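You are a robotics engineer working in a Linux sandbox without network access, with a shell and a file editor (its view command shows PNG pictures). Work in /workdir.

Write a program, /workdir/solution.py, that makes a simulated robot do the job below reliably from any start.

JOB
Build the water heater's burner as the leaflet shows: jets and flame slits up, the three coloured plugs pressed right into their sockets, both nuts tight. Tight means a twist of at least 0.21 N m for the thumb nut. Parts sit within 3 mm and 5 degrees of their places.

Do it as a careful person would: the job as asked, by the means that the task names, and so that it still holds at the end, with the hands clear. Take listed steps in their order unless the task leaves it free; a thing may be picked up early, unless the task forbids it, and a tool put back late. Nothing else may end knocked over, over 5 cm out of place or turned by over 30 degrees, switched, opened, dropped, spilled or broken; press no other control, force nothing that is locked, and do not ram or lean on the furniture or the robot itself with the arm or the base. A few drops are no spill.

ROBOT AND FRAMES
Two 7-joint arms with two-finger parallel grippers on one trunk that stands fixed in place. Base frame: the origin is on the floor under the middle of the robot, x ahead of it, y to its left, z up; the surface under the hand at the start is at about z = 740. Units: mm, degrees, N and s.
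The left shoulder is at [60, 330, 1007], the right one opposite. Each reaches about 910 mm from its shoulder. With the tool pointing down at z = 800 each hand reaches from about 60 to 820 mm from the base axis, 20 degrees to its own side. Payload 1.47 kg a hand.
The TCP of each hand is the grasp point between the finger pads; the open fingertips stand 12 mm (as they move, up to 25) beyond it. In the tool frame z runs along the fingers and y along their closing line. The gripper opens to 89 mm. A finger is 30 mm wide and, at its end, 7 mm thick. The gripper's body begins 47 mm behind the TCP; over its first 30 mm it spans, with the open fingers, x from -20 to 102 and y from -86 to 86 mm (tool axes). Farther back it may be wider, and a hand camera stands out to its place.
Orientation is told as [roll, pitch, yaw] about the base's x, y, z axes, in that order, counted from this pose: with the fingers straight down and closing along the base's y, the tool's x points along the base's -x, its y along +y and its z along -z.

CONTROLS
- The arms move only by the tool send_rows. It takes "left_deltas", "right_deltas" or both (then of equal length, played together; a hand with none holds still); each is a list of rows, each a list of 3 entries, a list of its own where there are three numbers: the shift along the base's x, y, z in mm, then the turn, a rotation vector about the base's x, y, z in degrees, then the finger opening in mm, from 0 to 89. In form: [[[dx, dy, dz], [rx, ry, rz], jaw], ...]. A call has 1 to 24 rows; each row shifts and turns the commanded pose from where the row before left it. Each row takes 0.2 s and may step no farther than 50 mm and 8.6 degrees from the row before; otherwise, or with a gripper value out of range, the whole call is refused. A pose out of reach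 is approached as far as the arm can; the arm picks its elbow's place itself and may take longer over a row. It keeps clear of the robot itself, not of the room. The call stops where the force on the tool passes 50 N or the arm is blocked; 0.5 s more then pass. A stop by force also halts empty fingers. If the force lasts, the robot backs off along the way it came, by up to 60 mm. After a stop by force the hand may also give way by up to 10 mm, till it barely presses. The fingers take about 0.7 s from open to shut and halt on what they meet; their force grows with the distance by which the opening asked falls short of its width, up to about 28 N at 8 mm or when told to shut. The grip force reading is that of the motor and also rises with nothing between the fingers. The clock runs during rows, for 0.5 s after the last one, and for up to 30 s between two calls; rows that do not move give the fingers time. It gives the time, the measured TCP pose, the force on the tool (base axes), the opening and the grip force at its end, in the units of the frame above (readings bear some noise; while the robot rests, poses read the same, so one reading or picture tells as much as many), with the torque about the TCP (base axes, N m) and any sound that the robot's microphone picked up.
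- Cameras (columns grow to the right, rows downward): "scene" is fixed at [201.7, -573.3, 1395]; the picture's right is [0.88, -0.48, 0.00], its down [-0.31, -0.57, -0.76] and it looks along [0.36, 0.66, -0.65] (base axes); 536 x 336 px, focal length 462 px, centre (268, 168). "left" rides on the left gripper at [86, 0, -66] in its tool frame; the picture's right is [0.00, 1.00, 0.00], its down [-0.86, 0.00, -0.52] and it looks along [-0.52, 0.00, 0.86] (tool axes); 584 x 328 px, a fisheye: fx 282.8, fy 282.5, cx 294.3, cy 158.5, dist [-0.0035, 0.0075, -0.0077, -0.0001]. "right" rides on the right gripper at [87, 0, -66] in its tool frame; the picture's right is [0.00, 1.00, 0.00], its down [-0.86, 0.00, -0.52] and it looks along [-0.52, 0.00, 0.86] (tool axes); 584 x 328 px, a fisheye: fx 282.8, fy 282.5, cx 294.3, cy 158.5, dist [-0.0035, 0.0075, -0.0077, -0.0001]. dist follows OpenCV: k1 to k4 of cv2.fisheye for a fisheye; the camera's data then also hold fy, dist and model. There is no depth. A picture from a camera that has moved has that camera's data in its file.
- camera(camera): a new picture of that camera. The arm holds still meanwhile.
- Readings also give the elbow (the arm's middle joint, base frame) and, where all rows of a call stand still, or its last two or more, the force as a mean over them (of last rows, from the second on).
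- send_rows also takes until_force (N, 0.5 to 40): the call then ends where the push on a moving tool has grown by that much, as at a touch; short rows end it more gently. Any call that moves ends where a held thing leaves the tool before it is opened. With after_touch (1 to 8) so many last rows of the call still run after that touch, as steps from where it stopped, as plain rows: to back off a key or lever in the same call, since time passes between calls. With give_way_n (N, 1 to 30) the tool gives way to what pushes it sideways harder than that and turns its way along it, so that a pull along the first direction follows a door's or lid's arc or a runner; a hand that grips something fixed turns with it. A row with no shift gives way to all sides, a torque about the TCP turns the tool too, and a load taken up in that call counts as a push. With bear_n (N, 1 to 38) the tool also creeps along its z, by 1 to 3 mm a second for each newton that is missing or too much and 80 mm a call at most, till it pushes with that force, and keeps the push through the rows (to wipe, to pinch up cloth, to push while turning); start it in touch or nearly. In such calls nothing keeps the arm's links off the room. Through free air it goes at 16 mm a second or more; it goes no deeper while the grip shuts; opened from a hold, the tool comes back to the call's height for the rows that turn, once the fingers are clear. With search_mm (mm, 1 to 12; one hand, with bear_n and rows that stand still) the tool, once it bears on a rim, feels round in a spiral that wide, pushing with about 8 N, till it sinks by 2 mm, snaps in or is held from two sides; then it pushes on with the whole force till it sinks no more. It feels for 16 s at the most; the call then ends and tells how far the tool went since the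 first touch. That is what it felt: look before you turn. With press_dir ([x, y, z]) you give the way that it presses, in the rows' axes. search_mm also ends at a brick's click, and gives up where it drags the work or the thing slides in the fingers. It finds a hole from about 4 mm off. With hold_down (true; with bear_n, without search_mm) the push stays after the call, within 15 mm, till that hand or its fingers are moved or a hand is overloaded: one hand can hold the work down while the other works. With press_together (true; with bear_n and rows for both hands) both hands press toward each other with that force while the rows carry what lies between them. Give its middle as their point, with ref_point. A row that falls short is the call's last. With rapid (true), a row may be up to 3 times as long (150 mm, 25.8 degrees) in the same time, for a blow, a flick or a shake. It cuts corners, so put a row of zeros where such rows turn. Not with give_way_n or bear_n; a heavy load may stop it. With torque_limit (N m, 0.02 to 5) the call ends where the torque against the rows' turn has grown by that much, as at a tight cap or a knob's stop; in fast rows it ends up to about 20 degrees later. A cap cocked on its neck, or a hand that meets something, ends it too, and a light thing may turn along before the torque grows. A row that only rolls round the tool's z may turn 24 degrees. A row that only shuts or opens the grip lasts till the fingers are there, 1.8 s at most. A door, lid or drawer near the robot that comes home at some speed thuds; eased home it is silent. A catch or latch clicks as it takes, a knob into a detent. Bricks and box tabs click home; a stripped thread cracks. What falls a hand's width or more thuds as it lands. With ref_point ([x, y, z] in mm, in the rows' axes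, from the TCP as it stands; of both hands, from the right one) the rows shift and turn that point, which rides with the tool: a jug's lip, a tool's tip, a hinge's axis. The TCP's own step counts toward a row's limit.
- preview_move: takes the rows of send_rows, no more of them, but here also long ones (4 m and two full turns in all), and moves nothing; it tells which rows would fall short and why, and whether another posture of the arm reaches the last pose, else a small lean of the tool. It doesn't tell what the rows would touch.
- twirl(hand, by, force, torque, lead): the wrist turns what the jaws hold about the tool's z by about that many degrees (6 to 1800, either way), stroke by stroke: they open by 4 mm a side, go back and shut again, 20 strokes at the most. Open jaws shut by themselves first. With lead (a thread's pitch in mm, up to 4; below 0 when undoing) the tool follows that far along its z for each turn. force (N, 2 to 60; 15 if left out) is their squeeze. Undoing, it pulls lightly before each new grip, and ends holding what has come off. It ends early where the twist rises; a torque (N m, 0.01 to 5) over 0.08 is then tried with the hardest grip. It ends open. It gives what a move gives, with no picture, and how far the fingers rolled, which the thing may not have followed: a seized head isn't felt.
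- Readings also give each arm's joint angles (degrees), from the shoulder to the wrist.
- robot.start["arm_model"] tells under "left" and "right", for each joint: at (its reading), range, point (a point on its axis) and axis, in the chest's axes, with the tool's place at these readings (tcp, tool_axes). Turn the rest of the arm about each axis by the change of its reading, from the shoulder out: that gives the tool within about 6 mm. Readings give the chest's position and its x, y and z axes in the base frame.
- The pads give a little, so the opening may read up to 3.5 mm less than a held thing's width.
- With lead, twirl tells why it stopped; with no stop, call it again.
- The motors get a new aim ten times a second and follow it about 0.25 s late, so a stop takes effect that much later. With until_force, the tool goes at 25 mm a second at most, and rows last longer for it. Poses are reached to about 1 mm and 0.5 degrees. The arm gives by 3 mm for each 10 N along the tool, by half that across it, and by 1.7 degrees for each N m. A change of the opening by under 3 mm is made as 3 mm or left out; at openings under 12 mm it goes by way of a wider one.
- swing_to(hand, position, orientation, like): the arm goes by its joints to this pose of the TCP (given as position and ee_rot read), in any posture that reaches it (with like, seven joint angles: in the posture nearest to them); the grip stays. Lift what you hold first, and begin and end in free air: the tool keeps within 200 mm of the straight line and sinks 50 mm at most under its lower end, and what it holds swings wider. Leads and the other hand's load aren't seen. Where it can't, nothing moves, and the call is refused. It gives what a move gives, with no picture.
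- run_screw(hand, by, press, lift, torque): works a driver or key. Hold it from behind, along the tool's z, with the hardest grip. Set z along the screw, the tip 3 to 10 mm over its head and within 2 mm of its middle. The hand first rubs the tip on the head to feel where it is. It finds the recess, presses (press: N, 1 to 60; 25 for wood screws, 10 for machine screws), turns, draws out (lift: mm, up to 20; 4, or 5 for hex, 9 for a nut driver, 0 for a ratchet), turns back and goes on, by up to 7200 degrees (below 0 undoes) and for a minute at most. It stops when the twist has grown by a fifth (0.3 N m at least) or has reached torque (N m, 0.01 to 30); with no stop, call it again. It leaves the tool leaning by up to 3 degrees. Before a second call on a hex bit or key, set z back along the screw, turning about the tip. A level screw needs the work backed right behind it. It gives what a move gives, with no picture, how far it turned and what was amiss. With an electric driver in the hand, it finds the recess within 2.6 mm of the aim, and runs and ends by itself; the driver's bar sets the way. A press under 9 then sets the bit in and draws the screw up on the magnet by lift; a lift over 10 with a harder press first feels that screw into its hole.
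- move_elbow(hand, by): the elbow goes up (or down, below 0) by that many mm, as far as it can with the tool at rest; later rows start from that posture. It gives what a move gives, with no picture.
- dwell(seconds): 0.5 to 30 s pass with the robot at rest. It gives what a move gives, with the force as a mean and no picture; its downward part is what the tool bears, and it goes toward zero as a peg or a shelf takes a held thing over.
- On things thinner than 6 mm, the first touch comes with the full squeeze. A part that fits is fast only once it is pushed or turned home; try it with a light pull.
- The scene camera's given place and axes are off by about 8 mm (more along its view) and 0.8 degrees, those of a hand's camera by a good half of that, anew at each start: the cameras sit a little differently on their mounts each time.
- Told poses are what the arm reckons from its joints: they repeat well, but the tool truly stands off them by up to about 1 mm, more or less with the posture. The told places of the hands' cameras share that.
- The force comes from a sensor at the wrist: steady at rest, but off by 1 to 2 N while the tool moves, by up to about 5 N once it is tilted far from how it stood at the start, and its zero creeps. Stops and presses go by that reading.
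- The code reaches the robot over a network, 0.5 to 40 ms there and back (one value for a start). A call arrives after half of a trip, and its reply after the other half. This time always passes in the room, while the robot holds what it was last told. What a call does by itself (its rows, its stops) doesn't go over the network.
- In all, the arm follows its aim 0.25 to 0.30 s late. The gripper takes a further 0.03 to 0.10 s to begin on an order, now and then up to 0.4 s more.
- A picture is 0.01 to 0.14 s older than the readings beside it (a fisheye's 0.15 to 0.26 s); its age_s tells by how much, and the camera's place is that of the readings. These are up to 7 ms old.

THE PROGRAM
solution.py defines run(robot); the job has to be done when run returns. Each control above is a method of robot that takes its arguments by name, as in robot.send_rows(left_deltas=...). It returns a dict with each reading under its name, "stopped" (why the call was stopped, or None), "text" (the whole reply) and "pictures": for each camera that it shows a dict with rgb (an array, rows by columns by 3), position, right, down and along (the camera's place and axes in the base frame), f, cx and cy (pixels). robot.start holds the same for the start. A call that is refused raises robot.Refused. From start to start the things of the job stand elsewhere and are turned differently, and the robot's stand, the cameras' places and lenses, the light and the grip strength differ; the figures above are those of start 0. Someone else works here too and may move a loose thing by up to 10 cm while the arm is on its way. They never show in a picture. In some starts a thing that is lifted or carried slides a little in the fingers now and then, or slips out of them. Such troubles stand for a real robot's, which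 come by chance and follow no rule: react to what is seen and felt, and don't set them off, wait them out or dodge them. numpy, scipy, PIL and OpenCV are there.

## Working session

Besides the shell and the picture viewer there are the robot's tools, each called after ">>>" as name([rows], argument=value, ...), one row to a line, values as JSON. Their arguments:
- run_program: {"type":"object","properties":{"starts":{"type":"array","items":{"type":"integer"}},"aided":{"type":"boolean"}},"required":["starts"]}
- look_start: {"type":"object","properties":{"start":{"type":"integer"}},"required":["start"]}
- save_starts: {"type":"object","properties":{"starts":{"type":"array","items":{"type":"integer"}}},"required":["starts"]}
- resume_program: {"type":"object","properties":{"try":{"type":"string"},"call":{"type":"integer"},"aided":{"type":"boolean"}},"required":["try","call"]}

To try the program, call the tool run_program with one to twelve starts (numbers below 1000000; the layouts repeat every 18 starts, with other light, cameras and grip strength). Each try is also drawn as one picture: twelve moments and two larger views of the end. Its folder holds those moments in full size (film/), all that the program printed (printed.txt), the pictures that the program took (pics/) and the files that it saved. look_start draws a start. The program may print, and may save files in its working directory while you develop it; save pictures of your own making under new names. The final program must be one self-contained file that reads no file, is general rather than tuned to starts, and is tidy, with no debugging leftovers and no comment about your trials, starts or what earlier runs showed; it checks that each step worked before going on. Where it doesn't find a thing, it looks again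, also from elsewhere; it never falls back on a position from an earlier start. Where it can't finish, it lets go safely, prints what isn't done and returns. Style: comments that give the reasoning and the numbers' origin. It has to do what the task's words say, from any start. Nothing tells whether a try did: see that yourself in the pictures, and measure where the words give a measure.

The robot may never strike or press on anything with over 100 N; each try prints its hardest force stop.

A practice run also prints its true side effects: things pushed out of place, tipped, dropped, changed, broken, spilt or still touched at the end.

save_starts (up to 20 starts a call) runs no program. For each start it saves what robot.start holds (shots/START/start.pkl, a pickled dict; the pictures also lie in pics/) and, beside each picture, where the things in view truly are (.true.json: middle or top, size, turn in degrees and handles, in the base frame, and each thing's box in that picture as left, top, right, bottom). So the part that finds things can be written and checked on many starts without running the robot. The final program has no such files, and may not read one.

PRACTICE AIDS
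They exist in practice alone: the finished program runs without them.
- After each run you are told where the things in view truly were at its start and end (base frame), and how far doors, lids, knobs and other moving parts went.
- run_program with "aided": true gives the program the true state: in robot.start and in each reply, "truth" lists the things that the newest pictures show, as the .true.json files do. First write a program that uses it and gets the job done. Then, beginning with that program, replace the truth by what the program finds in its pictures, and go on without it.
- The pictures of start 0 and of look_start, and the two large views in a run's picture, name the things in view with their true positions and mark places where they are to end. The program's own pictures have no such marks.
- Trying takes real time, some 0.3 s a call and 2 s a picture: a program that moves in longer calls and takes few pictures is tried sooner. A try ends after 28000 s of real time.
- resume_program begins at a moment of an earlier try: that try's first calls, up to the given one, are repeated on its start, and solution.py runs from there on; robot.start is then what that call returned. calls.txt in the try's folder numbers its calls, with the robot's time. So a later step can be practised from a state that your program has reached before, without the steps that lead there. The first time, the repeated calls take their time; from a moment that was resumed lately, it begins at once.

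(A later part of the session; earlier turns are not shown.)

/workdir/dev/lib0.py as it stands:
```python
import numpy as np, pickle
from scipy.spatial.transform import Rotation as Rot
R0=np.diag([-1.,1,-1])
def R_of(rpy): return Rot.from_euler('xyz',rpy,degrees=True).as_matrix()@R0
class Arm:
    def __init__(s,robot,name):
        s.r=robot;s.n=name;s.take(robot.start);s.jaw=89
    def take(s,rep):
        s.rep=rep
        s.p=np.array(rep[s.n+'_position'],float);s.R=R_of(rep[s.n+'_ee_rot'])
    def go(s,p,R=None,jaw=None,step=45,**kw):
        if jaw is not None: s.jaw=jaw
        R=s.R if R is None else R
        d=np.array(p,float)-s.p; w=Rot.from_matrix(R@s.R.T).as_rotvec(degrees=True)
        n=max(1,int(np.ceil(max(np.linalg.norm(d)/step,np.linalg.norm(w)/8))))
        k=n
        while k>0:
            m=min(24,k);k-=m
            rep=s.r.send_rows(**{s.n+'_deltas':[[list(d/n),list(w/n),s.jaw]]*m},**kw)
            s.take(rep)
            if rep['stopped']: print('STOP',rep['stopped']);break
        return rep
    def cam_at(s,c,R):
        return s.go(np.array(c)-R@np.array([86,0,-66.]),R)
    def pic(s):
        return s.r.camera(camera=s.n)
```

```bash
cd /workdir/runs/003_start0; ls . pics film; cat calls.txt; head -40 printed.txt; grep -n -i "reach\|STOP" printed.txt
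```

```text
.:
calls.txt
film
film.png
pics
printed.txt
solution.py

film:
00_0s.png
01_0s.png
02_5s.png
03_5s.png
04_10s.png
05_10s.png
06_17s.png
07_17s.png
08_22s.png
09_22s.png
10_23s.png
11_23s.png

pics:
000_left.json
000_left.png
000_right.json
000_right.png
000_scene.json
000_scene.png
003_right.json
003_right.png
006_right.json
006_right.png
008_right.json
008_right.png
010_right.json
010_right.png
012_right.json
012_right.png
014_right.json
014_right.png
018_right.json
018_right.png
020_right.json
020_right.png
023_right.json
023_right.png
025_right.json
025_right.png
027_right.json
027_right.png
030_right.json
030_right.png
032_right.json
032_right.png
1 1.8 s send_rows
2 4.5 s send_rows
3 4.5 s camera
4 5.3 s send_rows
5 5.3 s camera
6 6.0 s send_rows
7 6.1 s camera
8 6.8 s send_rows
9 6.8 s camera
10 7.9 s send_rows
11 8.0 s camera
12 8.7 s send_rows
13 8.7 s camera
14 10.5 s send_rows
15 11.8 s send_rows
16 11.9 s camera
17 13.4 s send_rows
18 13.4 s camera
19 16.7 s send_rows
20 16.7 s camera
21 18.2 s send_rows
22 18.3 s camera
23 20.2 s send_rows
24 20.2 s camera
25 22.2 s send_rows
26 22.2 s camera
27 23.4 s send_rows
28 23.4 s camera
t: 1.8
left_position: [399.8, 400.4, 1079.8]
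left_ee_rot: [-0.1, -0.1, -0.1]
left_ft_force: [-0.3, 0.0, 0.1]
left_ft_torque: [0.0, -0.05, 0.0]
left_grip_width: 88.7
left_gripper_force: 0.1
left_joint angles: [34.4, -32.6, -34.0, 122.2, -17.5, 85.8, -174.1]
left_elbow: [-23.0, 422.9, 1277.1]
right_position: [361.1, -150.8, 1095.8]
right_ee_rot: [0.0, 0.0, 0.0]
right_ft_force: [0.1, -0.3, 0.0]
right_ft_torque: [0.04, 0.02, 0.01]
right_grip_width: 88.7
right_gripper_force: 0.1
right_joint angles: [57.9, -26.5, -20.6, 119.3, -9.0, 85.8, -140.0]
right_elbow: [28.8, -413.2, 1291.0]
left joints allow a turn about the tool's z of: [60.0, -360.0]
chest position: [0.0, -0.2, 1007.1]
chest axes: [[1.0, 0.0001, 0.0], [-0.0001, 1.0, 0.0001], [0.0, -0.0001, 1.0]] dict_keys(['stopped', 'text', 't', 'left_position', 'left_ee_rot', 'left_ft_force', 'left_ft_torque', 'left_grip_width', 'left_gripper_force', 'left_joint angles', 'left_elbow', 'right_position', 'right_ee_rot', 'right_ft_force', 'right_ft_torque', 'right_grip_width', 'right_gripper_force', 'right_joint angles', 'right_elbow', "left joints allow a turn about the tool's z of", 'chest position', 'chest axes', 'truth', 'pictures']) dict_keys([])
t: 4.5
left_position: [399.8, 400.4, 1079.9]
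left_ee_rot: [0.1, 0.0, -0.1]
left_ft_force: [0.0, 0.0, 0.0]
left_ft_torque: [0.0, 0.0, 0.0]
left_grip_width: 88.7
left_gripper_force: 0.0
left_joint angles: [34.3, -32.5, -33.8, 122.2, -17.5, 85.9, -174.0]
left_elbow: [-23.0, 422.1, 1277.9]
right_position: [752.5, -24.9, 1037.4]
right_ee_rot: [0.1, -21.1, 0.0]
right_ft_force: [0.4, 0.1, 0.3]
right_ft_torque: [-0.02, 0.07, 0.01]
right_grip_width: 88.7
right_gripper_force: 0.1
right_joint angles: [31.7, 58.7, -23.1, 24.1, 11.9, 79.2, -157.5]
right_elbow: [305.0, -203.1, 1117.9]
right hand out of reach, approached as far as the arm can: row 10 (row 10: the arm is stretched; short by 34.0 mm and 2.0 degrees)
right joints allow a turn about the tool's z of: [330.0, -20.0]
chest position: [0.0, -0.1, 1007.1]
20:chest axes: [[1.0, 0.0001, 0.0], [-0.0001, 1.0, 0.0001], [0.0, -0.0001, 1.0]] dict_keys(['stopped', 'text', 't', 'left_position', 'left_ee_rot', 'left_ft_force', 'left_ft_torque', 'left_grip_width', 'left_gripper_force', 'left_joint angles', 'left_elbow', 'right_position', 'right_ee_rot', 'right_ft_force', 'right_ft_torque', 'right_grip_width', 'right_gripper_force', 'right_joint angles', 'right_elbow', "left joints allow a turn about the tool's z of", 'chest position', 'chest axes', 'truth', 'pictures']) dict_keys([])
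38:right hand out of reach, approached as far as the arm can: row 10 (row 10: the arm is stretched; short by 34.0 mm and 2.0 degrees)
59:right hand out of reach, approached as far as the arm can: row 1 (row 1: the arm is stretched; short by 33.0 mm and 1.0 degrees)
80:right hand out of reach, approached as far as the arm can: row 1 (row 1: the arm is stretched; short by 43.0 mm and 1.0 degrees)
101:right hand out of reach, approached as far as the arm can: row 1 (row 1: the arm is stretched; short by 39.0 mm and 1.0 degrees)
122:right hand out of reach, approached as far as the arm can: row 2 (row 2: the arm is stretched; short by 38.0 mm and 1.0 degrees)
143:right hand out of reach, approached as far as the arm can: row 1 (row 1: the arm is stretched; short by 37.0 mm and 0.0 degrees)
225:right hand out of reach, approached as far as the arm can: row 1 (row 1: joint 7 at its end (1 is at the shoulder); short by 1.0 mm and 7.0 degrees)
246:right hand out of reach, approached as far as the arm can: row 6 (row 6: joint 7 at its end (1 is at the shoulder); short by 8.0 mm and 2.0 degrees)
```

View /workdir/runs/003_start0/film.png

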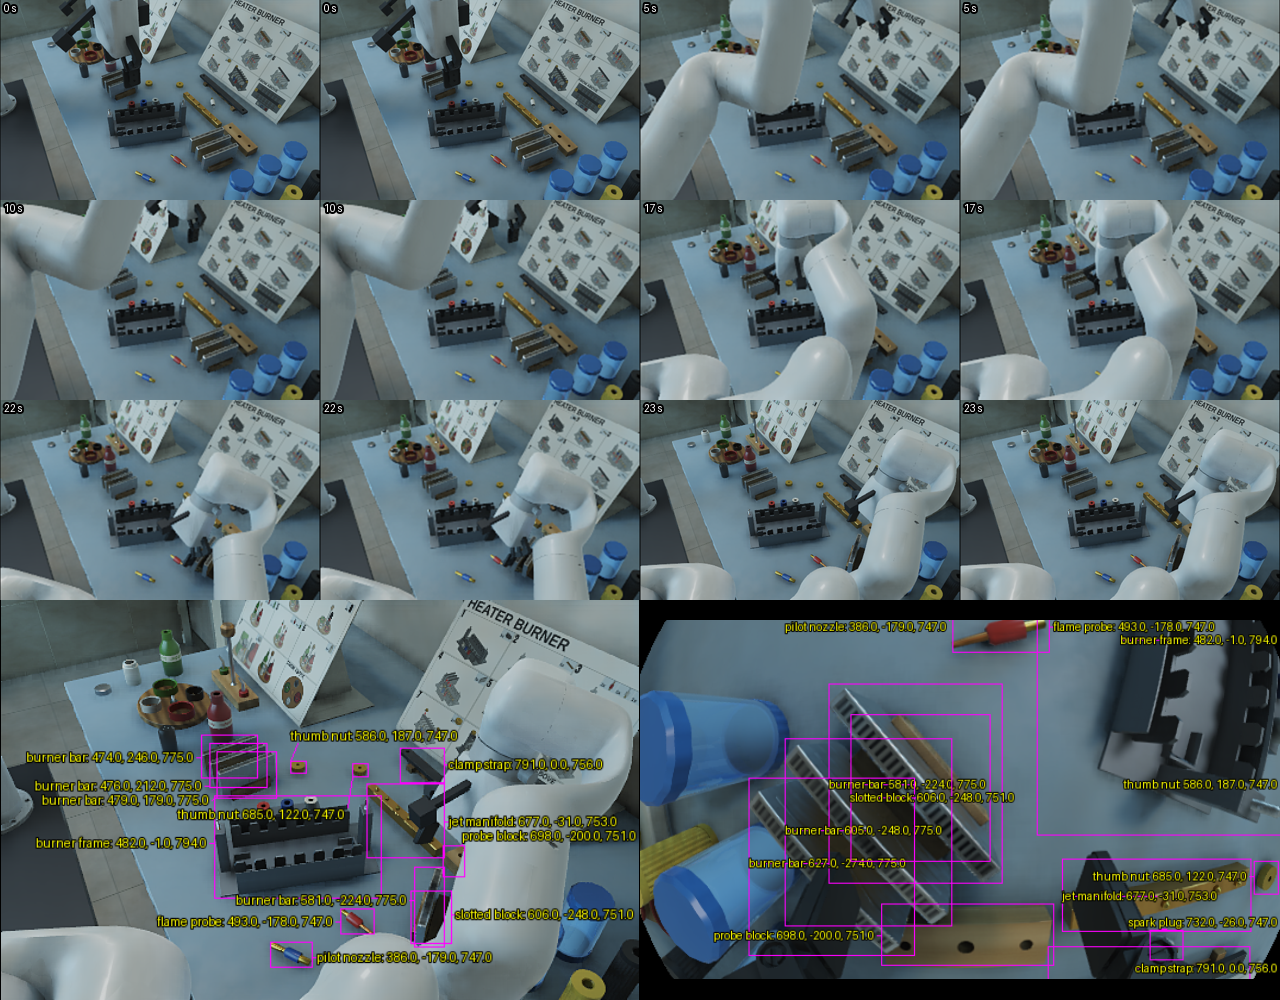

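```bash
cd /workdir; cat > dev/mont.py <<'E'
import sys
from PIL import Image, ImageDraw
out=sys.argv[1];cols=int(sys.argv[2]);sc=float(sys.argv[3]);fs=sys.argv[4:]
ims=[Image.open(f).convert('RGB') for f in fs]
w=int(max(i.size[0] for i in ims)*sc);h=int(max(i.size[1] for i in ims)*sc)
M=Image.new('RGB',(w*cols,h*((len(ims)+cols-1)//cols)))
for k,i in enumerate(ims):
    j=i.resize((int(i.size[0]*sc),int(i.size[1]*sc)),Image.LANCZOS)
    ImageDraw.Draw(j).text((3,3),'/'.join(fs[k].split('/')[-3:]).replace('pics/',''),fill=(255,255,0))
    M.paste(j,((k%cols)*w,(k//cols)*h))
M.save(out)
E
cd runs/003_start0/pics; python3 ../../../dev/mont.py /tmp/a.png 1 3 010_right.png;  python3 ../../../dev/mont.py /tmp/b.png 2 1.6 003_right.png 006_right.png 008_right.png 012_right.png 014_right.png 018_right.png
```

```text
(no output)
```

View /tmp/a.png

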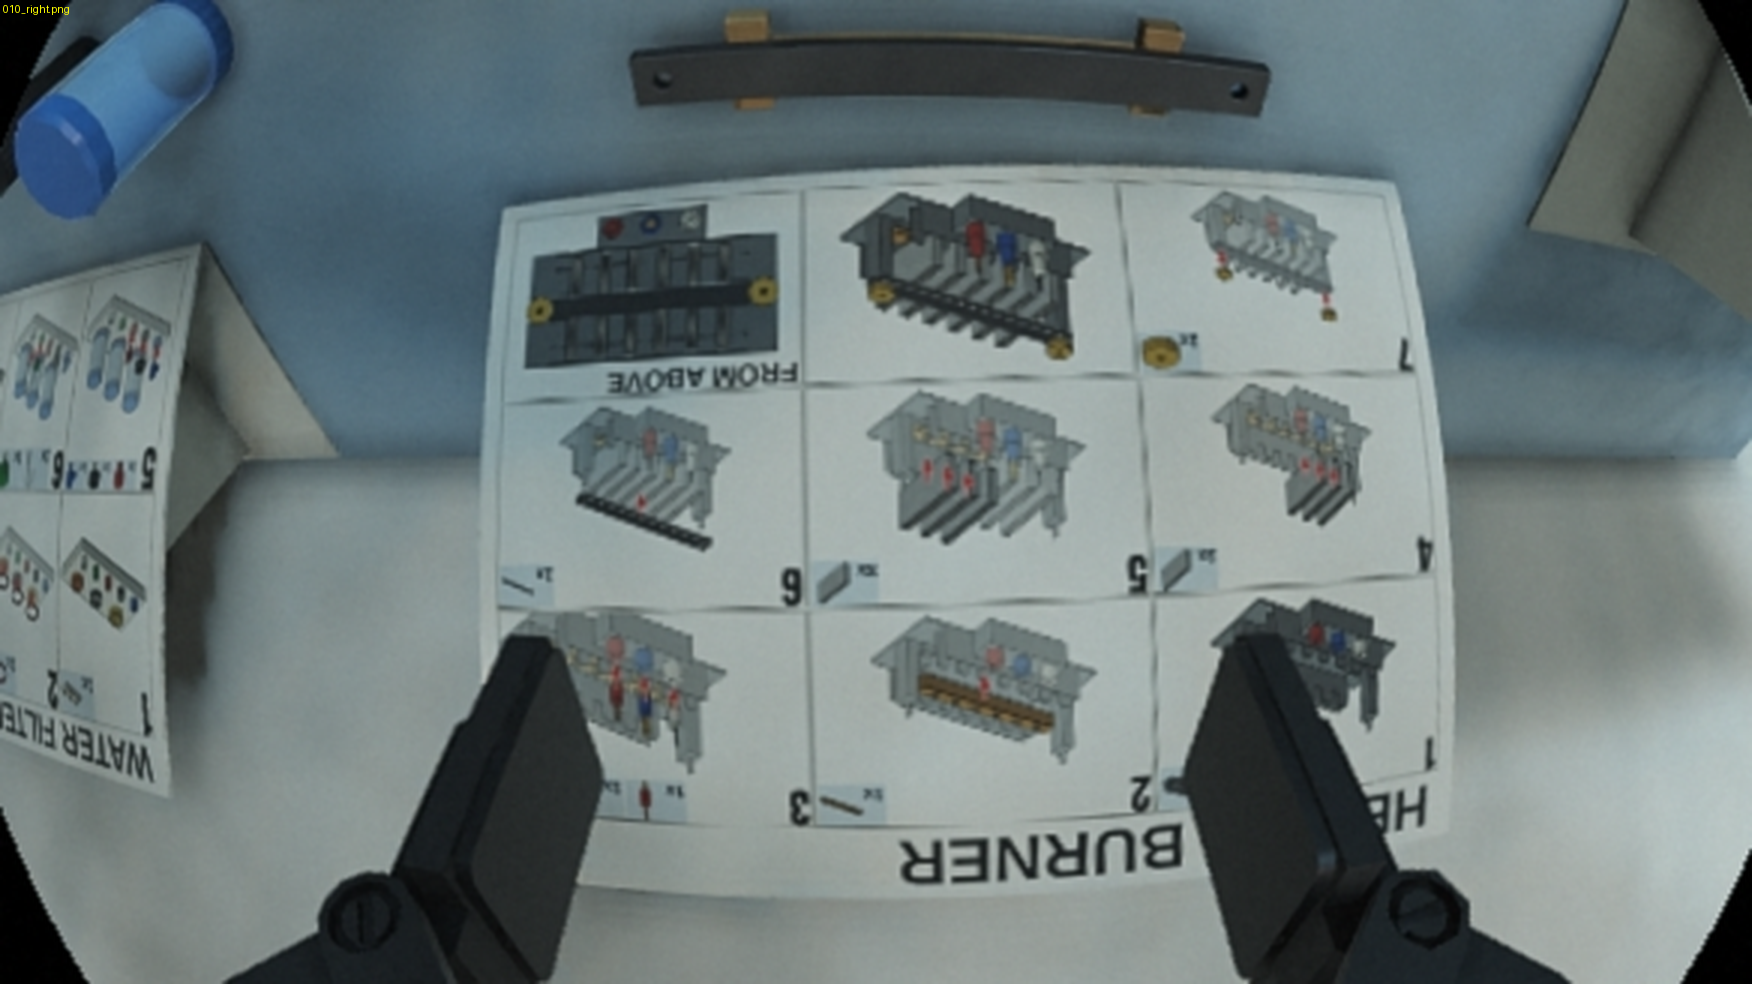

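View /tmp/b.png

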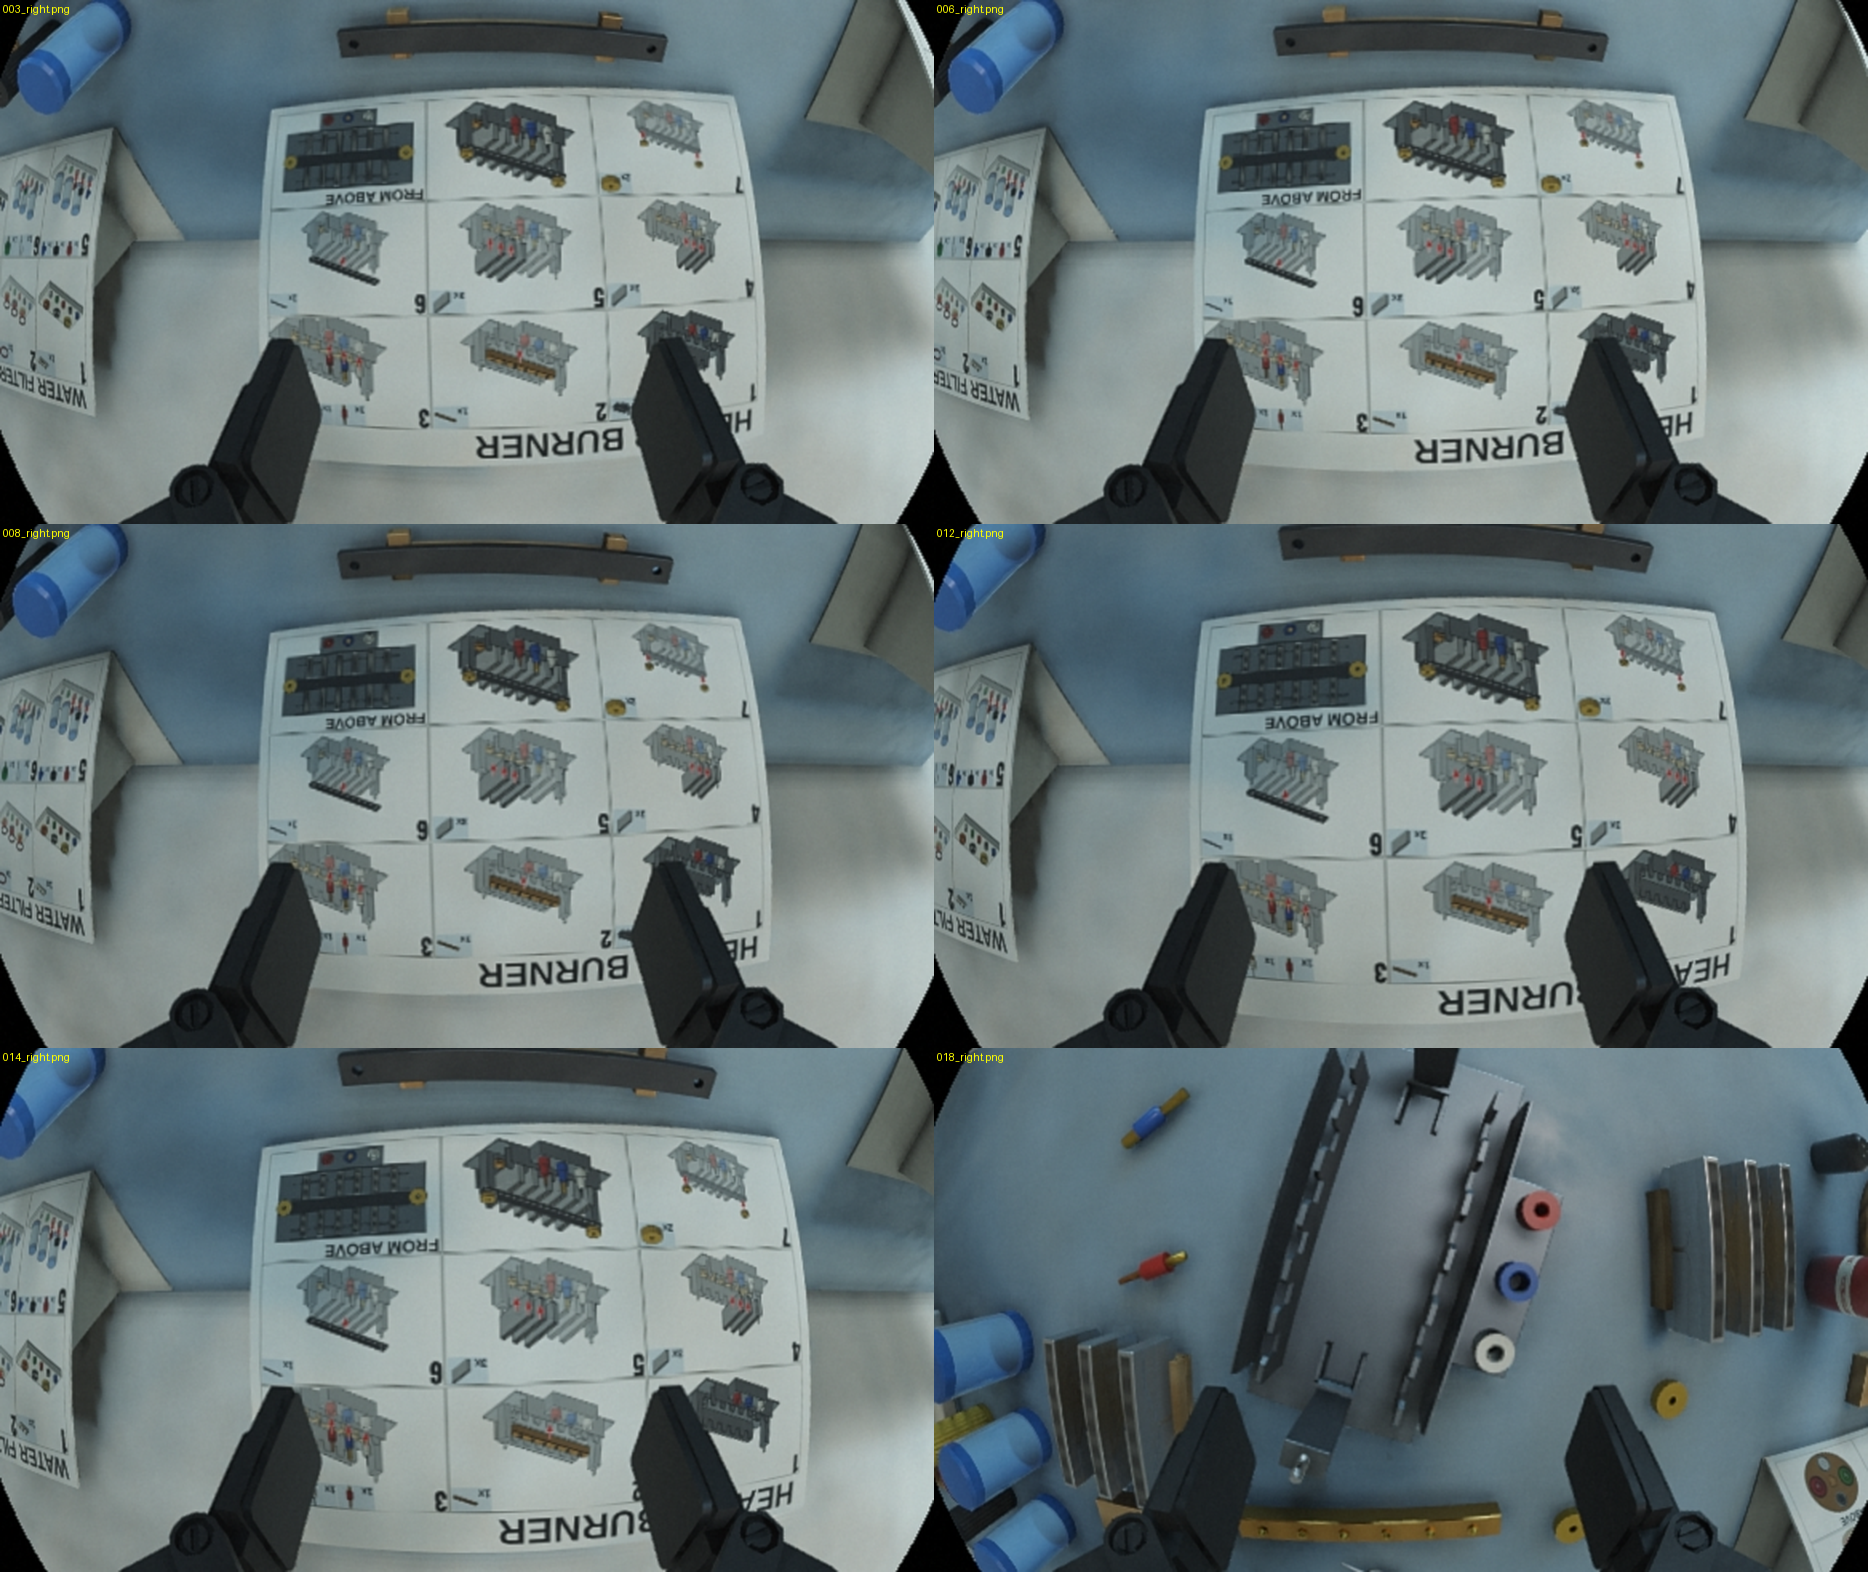

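```bash
cd /workdir/runs/003_start0/pics; python3 ../../../dev/mont.py /tmp/b.png 2 1.6 020_right.png 023_right.png 025_right.png 027_right.png 030_right.png 032_right.png
```

```text
(no output)
```

View /tmp/b.png

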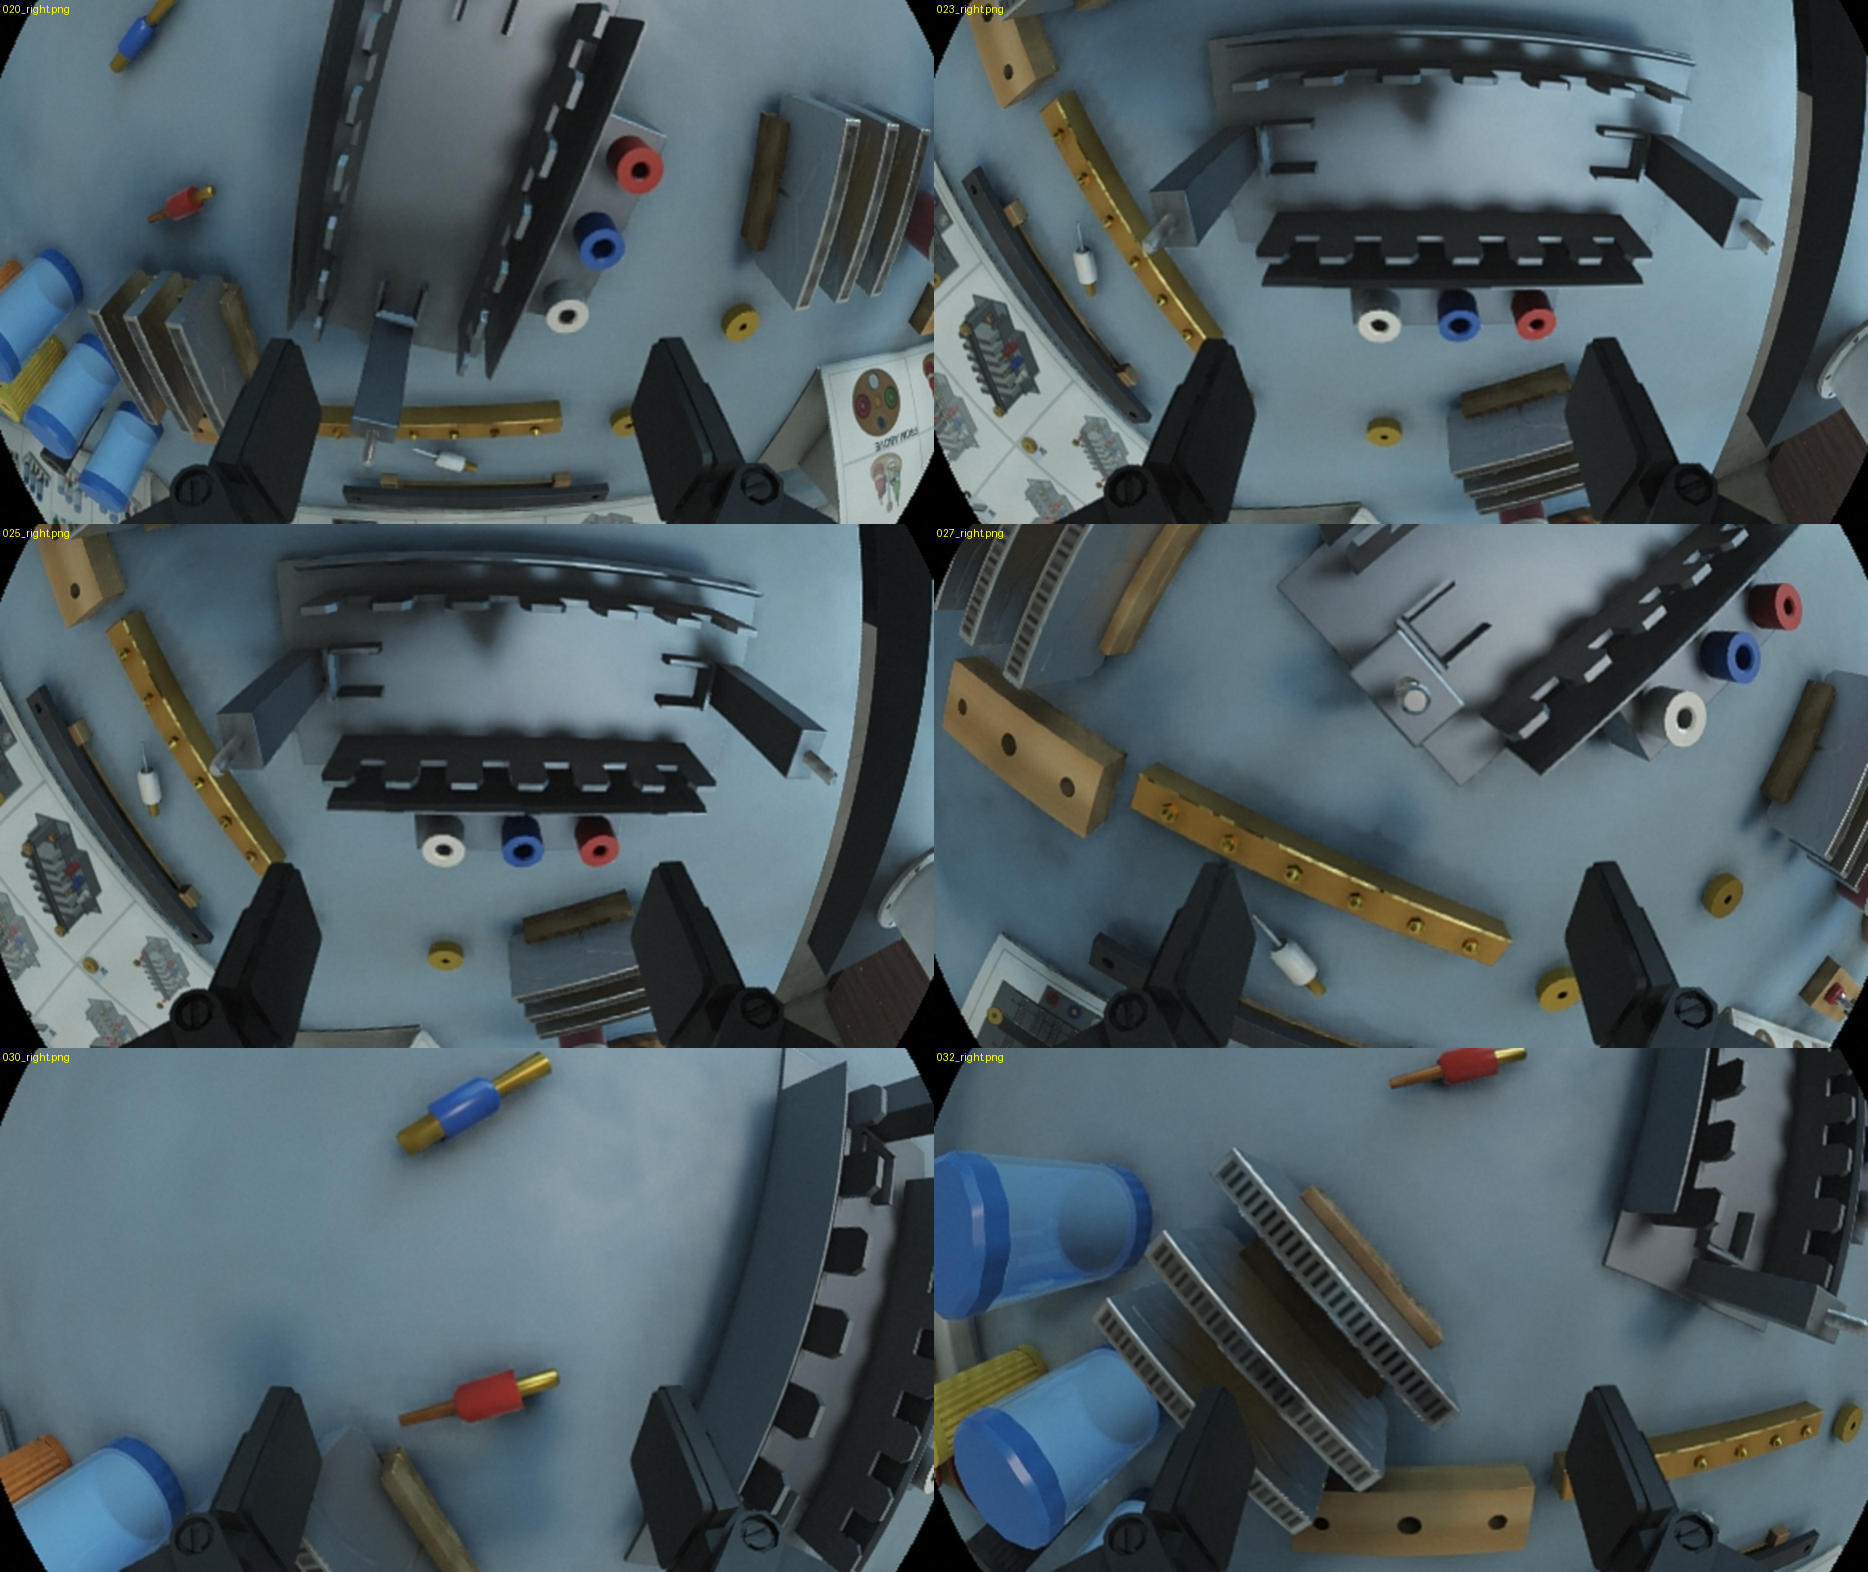

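```bash
cd /workdir; cat > dev/kin.py <<'E'
import numpy as np
from scipy.spatial.transform import Rotation as Rot
def rot(axis,deg):
    a=np.radians(np.asarray(deg,float));c,s=np.cos(a),np.sin(a)
    i,j=((1,2),(2,0),(0,1))[axis]
    R=np.zeros(a.shape+(3,3));R[...,axis,axis]=1
    R[...,i,i]=R[...,j,j]=c;R[...,j,i]=s;R[...,i,j]=-s
    return R
UP=np.array([52.5,0,293.]);FORE=np.array([-77.5,0,342.5]);HAND=np.array([-76,0,247.])
LIM=np.array([[-175,175],[-116,118],[-175,175],[-3,181],[-175,175],[-95,178],[-175,175.]])
def fk(q,side):
    s=-side
    q=np.array(q)*[s,1,s,1,s,1,s]
    S=np.array([60,330*side,1007.])
    R3=rot(2,q[0])@rot(1,q[1])@rot(2,q[2]);E=S+R3@UP
    R4=R3@rot(1,q[3]);W=E+R4@FORE
    R6=R4@rot(2,q[4])@rot(1,q[5]);P=W+R6@HAND
    return P,R6@rot(2,q[6]+180),E,W
def ik_all(p,R,side):
    S=np.array([60,330*side,1007.])
    q7=np.arange(-174,175,2.)
    R6=R@rot(2,-q7-180);W=p-R6@HAND
    u=np.einsum('nji,nj->ni',R6,W-S);L=np.linalg.norm(u,axis=1)
    a,b=np.linalg.norm(UP),np.linalg.norm(FORE)
    c=(L*L-a*a-b*b)/(2*a*b)
    q4=np.degrees(np.arccos(np.clip(c,-1,1))+np.arctan2(UP[0],UP[2])-np.arctan2(FORE[0],FORE[2]))
    m=rot(1,-q4)@UP+FORE
    s5=-u[:,1]/m[:,0];ok=(abs(c)<1)&(abs(s5)<1)
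    out=[]
    for sg in (1,-1):
        q5=np.degrees(np.arctan2(s5,sg*np.sqrt(np.clip(1-s5*s5,0,1))))
        q6=np.degrees(np.arctan2(m[:,0]*np.cos(np.radians(q5)),m[:,2])-np.arctan2(u[:,0],u[:,2]));q6=(q6+140)%360-140
        R3=R6@rot(1,-q6)@rot(2,-q5)@rot(1,-q4);E=S+R3@UP
        for t in (1,-1):
            q2=t*np.degrees(np.arccos(np.clip(R3[:,2,2],-1,1)))
            q1=np.degrees(np.arctan2(t*R3[:,1,2],t*R3[:,0,2]));q3=np.degrees(np.arctan2(t*R3[:,2,1],-t*R3[:,2,0]))
            q=np.stack([q1,q2,q3,q4,q5,q6,q7],1)*[-side,1,-side,1,-side,1,-side]
            out.append(np.c_[q,E,L][ok])
    o=np.concatenate(out)
    return o[((o[:,:7]>LIM[:,0]+3)&(o[:,:7]<LIM[:,1]-3)).all(1)]
def ik(p,R,side):
    o=ik_all(np.array(p,float),R,side)
    if not len(o): return None
    c=-o[:,9]/100+(o[:,2]/60)**2+(o[:,4]/90)**2+np.maximum(abs(o[:,6])-160,0)/10
    return o[c.argmin()]
E
cd dev; python3 -c "
from kin import *
from lib0 import R_of
import pickle
for s in (0,1,9,11):
  d=pickle.load(open(f'../shots/{s}/start.pkl','rb'))
  for n,sd in (('left',1),('right',-1)):
    P,R,E,W=fk(d[n+'_joint angles'],sd);print((P-d[n+'_position']).round(1),(E-d[n+'_elbow']).round(1),Rot.from_matrix(R@R_of(d[n+'_ee_rot']).T).as_rotvec(degrees=True).round(2))
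    o=ik(d[n+'_position'],R_of(d[n+'_ee_rot']),sd);print(o.round(),d[n+'_joint angles'],(fk(o[:7],sd)[0]-d[n+'_position']).round(2))
print(fk([31.7, 58.7, -23.1, 24.1, 11.9, 79.2, -157.5],-1)[0],[752.5, -24.9, 1037.4])
print(fk([17.4, 82.6, 96.0, 19.8, -87.5, 112.8, -173.4],-1)[0],[633.4, -20.6, 842.7])
"
cd ..; python3 dev/mont.py /tmp/b.png 3 1.0 shots/{4,9,10,11,12,13,14,15,16}/pics/000_right.png
```

```text
[-0.2 -0.2 -0.3] [0.4 0.5 0.4] [-0.04 -0.03 -0.03]
[ 2.700e+01 -1.400e+01 -3.000e+00  1.230e+02 -1.000e+00  7.100e+01
 -1.560e+02  4.200e+01  3.420e+02  1.304e+03  4.170e+02] [39.3, -14.8, -14.3, 123.5, -3.9, 70.9, -153.4] [0. 0. 0.]
[ 0.1 -0.3 -0.9] [-0.5 -0.3  0.3] [-0.04  0.03 -0.02]
[ 2.800e+01 -2.400e+01  2.000e+00  1.190e+02  1.000e+00  8.500e+01
 -1.500e+02 -5.000e+00 -3.630e+02  1.296e+03  4.340e+02] [57.9, -26.5, -20.6, 119.3, -9.0, 85.9, -140.0] [-0.  0.  0.]
[ 0.1 -0.2  0.1] [-0.  -0.5 -0.1] [ 0.02  0.01 -0.  ]
[ 2.100e+01 -1.200e+01  3.000e+00  1.240e+02  1.000e+00  6.800e+01
 -1.560e+02  4.900e+01  3.320e+02  1.304e+03  4.140e+02] [39.4, -12.6, -13.7, 124.0, -3.2, 68.3, -152.7] [ 0. -0. -0.]
[-0.4 -0.1 -0.1] [-0.4  0.3 -0.5] [-0.06 -0.01  0.06]
[  41.  -19.  -25.  128.   -9.   70. -160.   36. -381. 1299.  399.] [89.8, -43.6, -59.2, 125.2, -36.8, 82.7, -135.2] [-0. -0.  0.]
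[ 0.2 -0.6 -0.7] [ 0.2 -0.3 -0.2] [-0.02  0.01  0.03]
[-3.100e+01 -1.500e+01 -4.000e+00  1.120e+02 -1.000e+00  8.300e+01
  1.460e+02  3.700e+01  3.200e+02  1.304e+03  4.630e+02] [-38.8, -15.0, 3.4, 112.3, 0.9, 82.7, 144.4] [0. 0. 0.]
[ 0.1 -0.3  0.1] [-0.4 -0.4  0.3] [ 0.05 -0.09  0.01]
[  26.  -22.   -6.  120.   -2.   82. -160.    6. -362. 1298.  431.] [78.1, -34.7, -44.0, 118.9, -23.4, 87.6, -139.5] [ 0.  0. -0.]
[-0.   0.1 -0.5] [ 0.1 -0.1  0.4] [ 0.06  0.05 -0.08]
[ 1.800e+01 -1.800e+01  2.000e+00  1.250e+02  1.000e+00  7.400e+01
 -1.600e+02  1.900e+01  3.410e+02  1.302e+03  4.120e+02] [38.5, -19.1, -15.5, 124.5, -5.3, 74.0, -154.7] [ 0. -0.  0.]
[-0.4  0.3 -0.2] [-0.7 -0.4 -0.1] [ 0.05 -0.02 -0.09]
[-4.900e+01 -1.400e+01  4.000e+00  1.270e+02  1.000e+00  6.700e+01
  1.340e+02  4.900e+01 -3.120e+02  1.304e+03  3.990e+02] [-41.7, -14.2, -3.2, 127.5, -0.8, 66.7, 135.6] [-0.  0.  0.]
[ 752.38922873  -24.37708457 1037.52193462] [752.5, -24.9, 1037.4]
[633.74630072 -20.47986935 842.75616726] [633.4, -20.6, 842.7]
```

View /tmp/b.png

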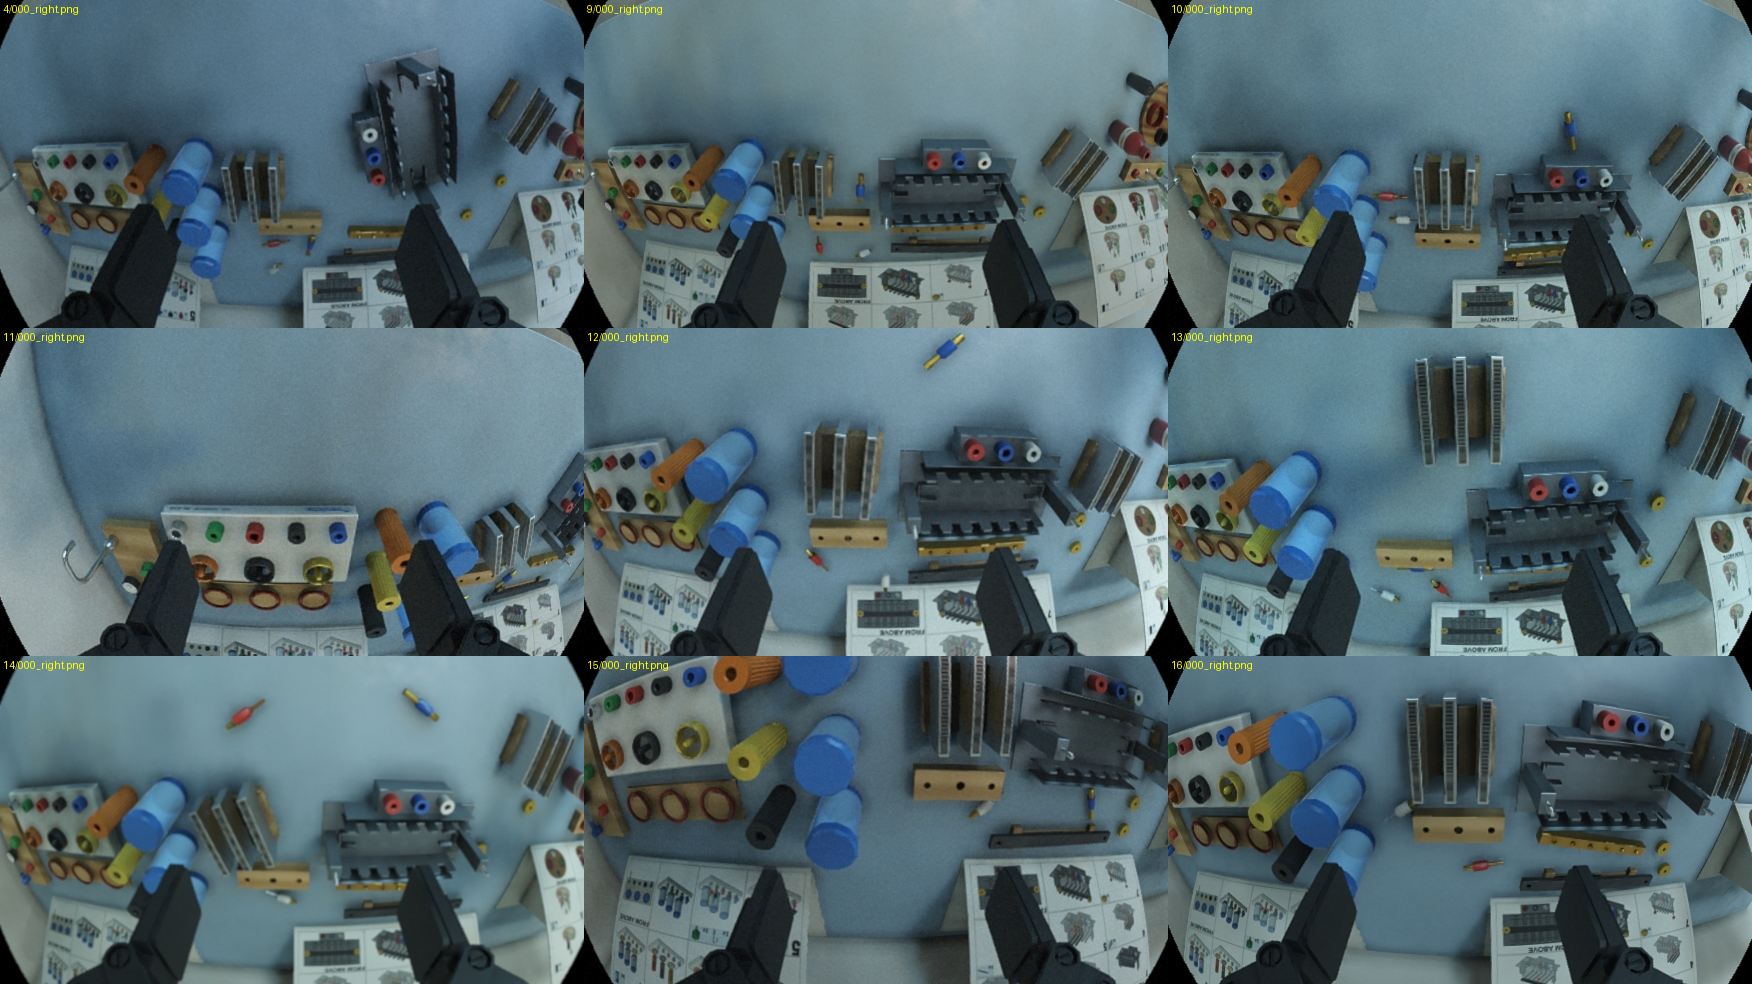

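```bash
cd /workdir; cat > dev/lib1.py <<'E'
import pickle
R0=np.diag([-1.,1,-1])
def R_of(rpy): return Rot.from_euler('xyz',rpy,degrees=True).as_matrix()@R0
def rpy(R): return Rot.from_matrix(R@R0).as_euler('xyz',degrees=True)
def rv(w): return Rot.from_rotvec(w,degrees=True).as_matrix()
def vr(R): return Rot.from_matrix(R).as_rotvec(degrees=True)
LOG=[]
class Arm:
    def __init__(s,robot,name):
        s.r=robot;s.n=name;s.side=1 if name=='left' else -1;s.take(robot.start);s.jaw=89
    def take(s,rep):
        s.rep=rep
        s.p=np.array(rep[s.n+'_position'],float);s.R=R_of(rep[s.n+'_ee_rot'])
        s.f=np.array(rep[s.n+'_ft_force']);s.q=np.array(rep[s.n+'_joint angles']);s.w=rep[s.n+'_grip_width']
    def split(s,p,R):
        z=R[:,2];ax=np.cross([0,0,-1.],z);n=np.linalg.norm(ax)
        lean=ax/max(n,1e-9)*np.degrees(np.arctan2(n,-z[2]))
        Y=rv(-lean)@R@R0;yaw=np.degrees(np.arctan2(Y[1,0],Y[0,0]))
        W=p-247*z
        az=np.degrees(np.arctan2(W[1]-330*s.side,W[0]-60))
        return lean,az+(yaw-az)%360
    def rows(s,rows,**kw):
        for i in range(0,len(rows),24):
            rep=s.r.send_rows(**{s.n+'_deltas':rows[i:i+24]},**kw)
            s.take(rep)
            ex=[l for l in rep['text'].split('\n') if not l.startswith(('t:','left_','right_','chest','left joints','right joints'))]
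            if rep['stopped'] or ex: print('   !',rep['stopped'],ex)
            if rep['stopped']: break
        return rep
    def go(s,p,R=None,jaw=None,step=45,**kw):
        if jaw is not None: s.jaw=jaw
        R=s.R if R is None else R;p=np.array(p,float)
        l0,y0=s.split(s.p,s.R);l1,y1=s.split(p,R)
        if np.linalg.norm(vr(R@s.R.T))<15: y1=y0+(y1-y0+180)%360-180
        n=max(1,int(np.ceil(max(np.linalg.norm(p-s.p)/step,(np.linalg.norm(l1-l0)+abs(y1-y0))/8))))
        Rs=[rv(l0+(l1-l0)*t)@rot(2,y0+(y1-y0)*t)@R0 for t in np.linspace(0,1,n+1)]
        return s.rows([[list((p-s.p)/n),list(vr(b@a.T)),s.jaw] for a,b in zip(Rs,Rs[1:])],**kw)
    def by(s,d,w=(0,0,0),n=1,jaw=None,**kw):
        if jaw is not None: s.jaw=jaw
        return s.rows([[list(np.array(d,float)/n),list(np.array(w,float)/n),s.jaw]]*n,**kw)
    def say(s,tag=''):
        print(tag,s.rep['t'],'p',s.p,'rpy',rpy(s.R).round(1),'f',s.f,'tq',s.rep[s.n+'_ft_torque'],'w',s.w,s.rep[s.n+'_gripper_force'],'q',s.q.round())
    def view(s,c,yaw,pitch):
        R=rot(2,yaw)@rot(1,pitch)@R0;p=np.array(c)-R@np.array([86,0,-66.])
        if ik(p,R,s.side) is None: print('no ik',c,yaw,pitch);return
        s.go(p,R);s.pic()
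    def pic(s):
        r=s.r.camera(camera=s.n);s.take(r);s.say('pic%d'%len(LOG))
        LOG.append(dict(arm=s.n,p=s.p,R=s.R,w=s.w,pic=r['pictures'][s.n],truth=r.get('truth')))
        pickle.dump(LOG,open('log.pkl','wb'))
E
cat dev/kin.py dev/lib1.py > solution.py; cat >> solution.py <<'E'
def run(robot):
    L=Arm(robot,'left');A=Arm(robot,'right')
    L.go([330,480,1080],R_of([0,0,90]))
    A.go([420,-200,1000],R_of([0,0,-30]));A.say()
    for w in (89,60,40,28,15,0):
        A.go([400,-180,790],R_of([0,0,-30]),jaw=w);A.by([0,0,0],n=3)
        A.pic()
        A.by([0,0,-45],n=24,until_force=3);A.say('touch %d'%w)
        if w==0:
            A.by([0,0,-3],n=3);A.say('3 more');A.by([0,0,0],n=3);A.say('zero');A.by([0,0,-1],n=1);A.say('1 more');A.by([0,0,1],n=1);A.say('1 back')
    A.go([400,-180,790],R_of([0,0,-30]),jaw=89)
    A.go([400,-100,900],R_of([0,0,0]))
    # plug at 384,-27
    for c,y,p in (([340,-27,860],0,10),([330,-60,840],0,-10),([384,-80,860],-270,15),([384,20,860],-90,15)):
        A.view(c,y,p)
    A.go([400,-27,950])
    for c,y,p in (([420,50,960],0,0),([500,50,990],0,20),([555,-60,970],-270,10),([555,140,970],-90,10),([640,50,970],-180,10),([600,-30,960],-225,10),([600,130,960],-135,10),([480,130,960],-45,10),([480,0,940],0,10),([470,100,940],0,10)):
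        A.view(c,y,p)
    A.go([420,50,930],R_of([0,0,0]))
    for c,y,p in (([330,50,850],0,-35),([330,-20,850],10,-35),([330,120,850],-10,-35)):
        A.view(c,y,p)
    A.go([420,0,950],R_of([0,0,0]))
    # bars at 523,-150; probe block; manifold; strap
    for c,y,p in (([440,-150,930],0,10),([600,-150,930],-180,10),([523,-70,920],-90,5),([523,-230,960],-270,15),([690,-150,930],-180,20),([660,-100,950],-90,20),([660,0,970],-45,0),([640,40,960],0,-10)):
        A.view(c,y,p)
    A.go([400,-300,1050],R_of([0,0,-90]))
    L.go([500,250,950],R_of([0,0,90]))
    for c,y,p in (([637,200,900],90,10),([690,250,900],180,20),([720,120,960],180,20),([700,160,960],270,0)):
        L.view(c,y,p)
E
```

```text
(no output)
```

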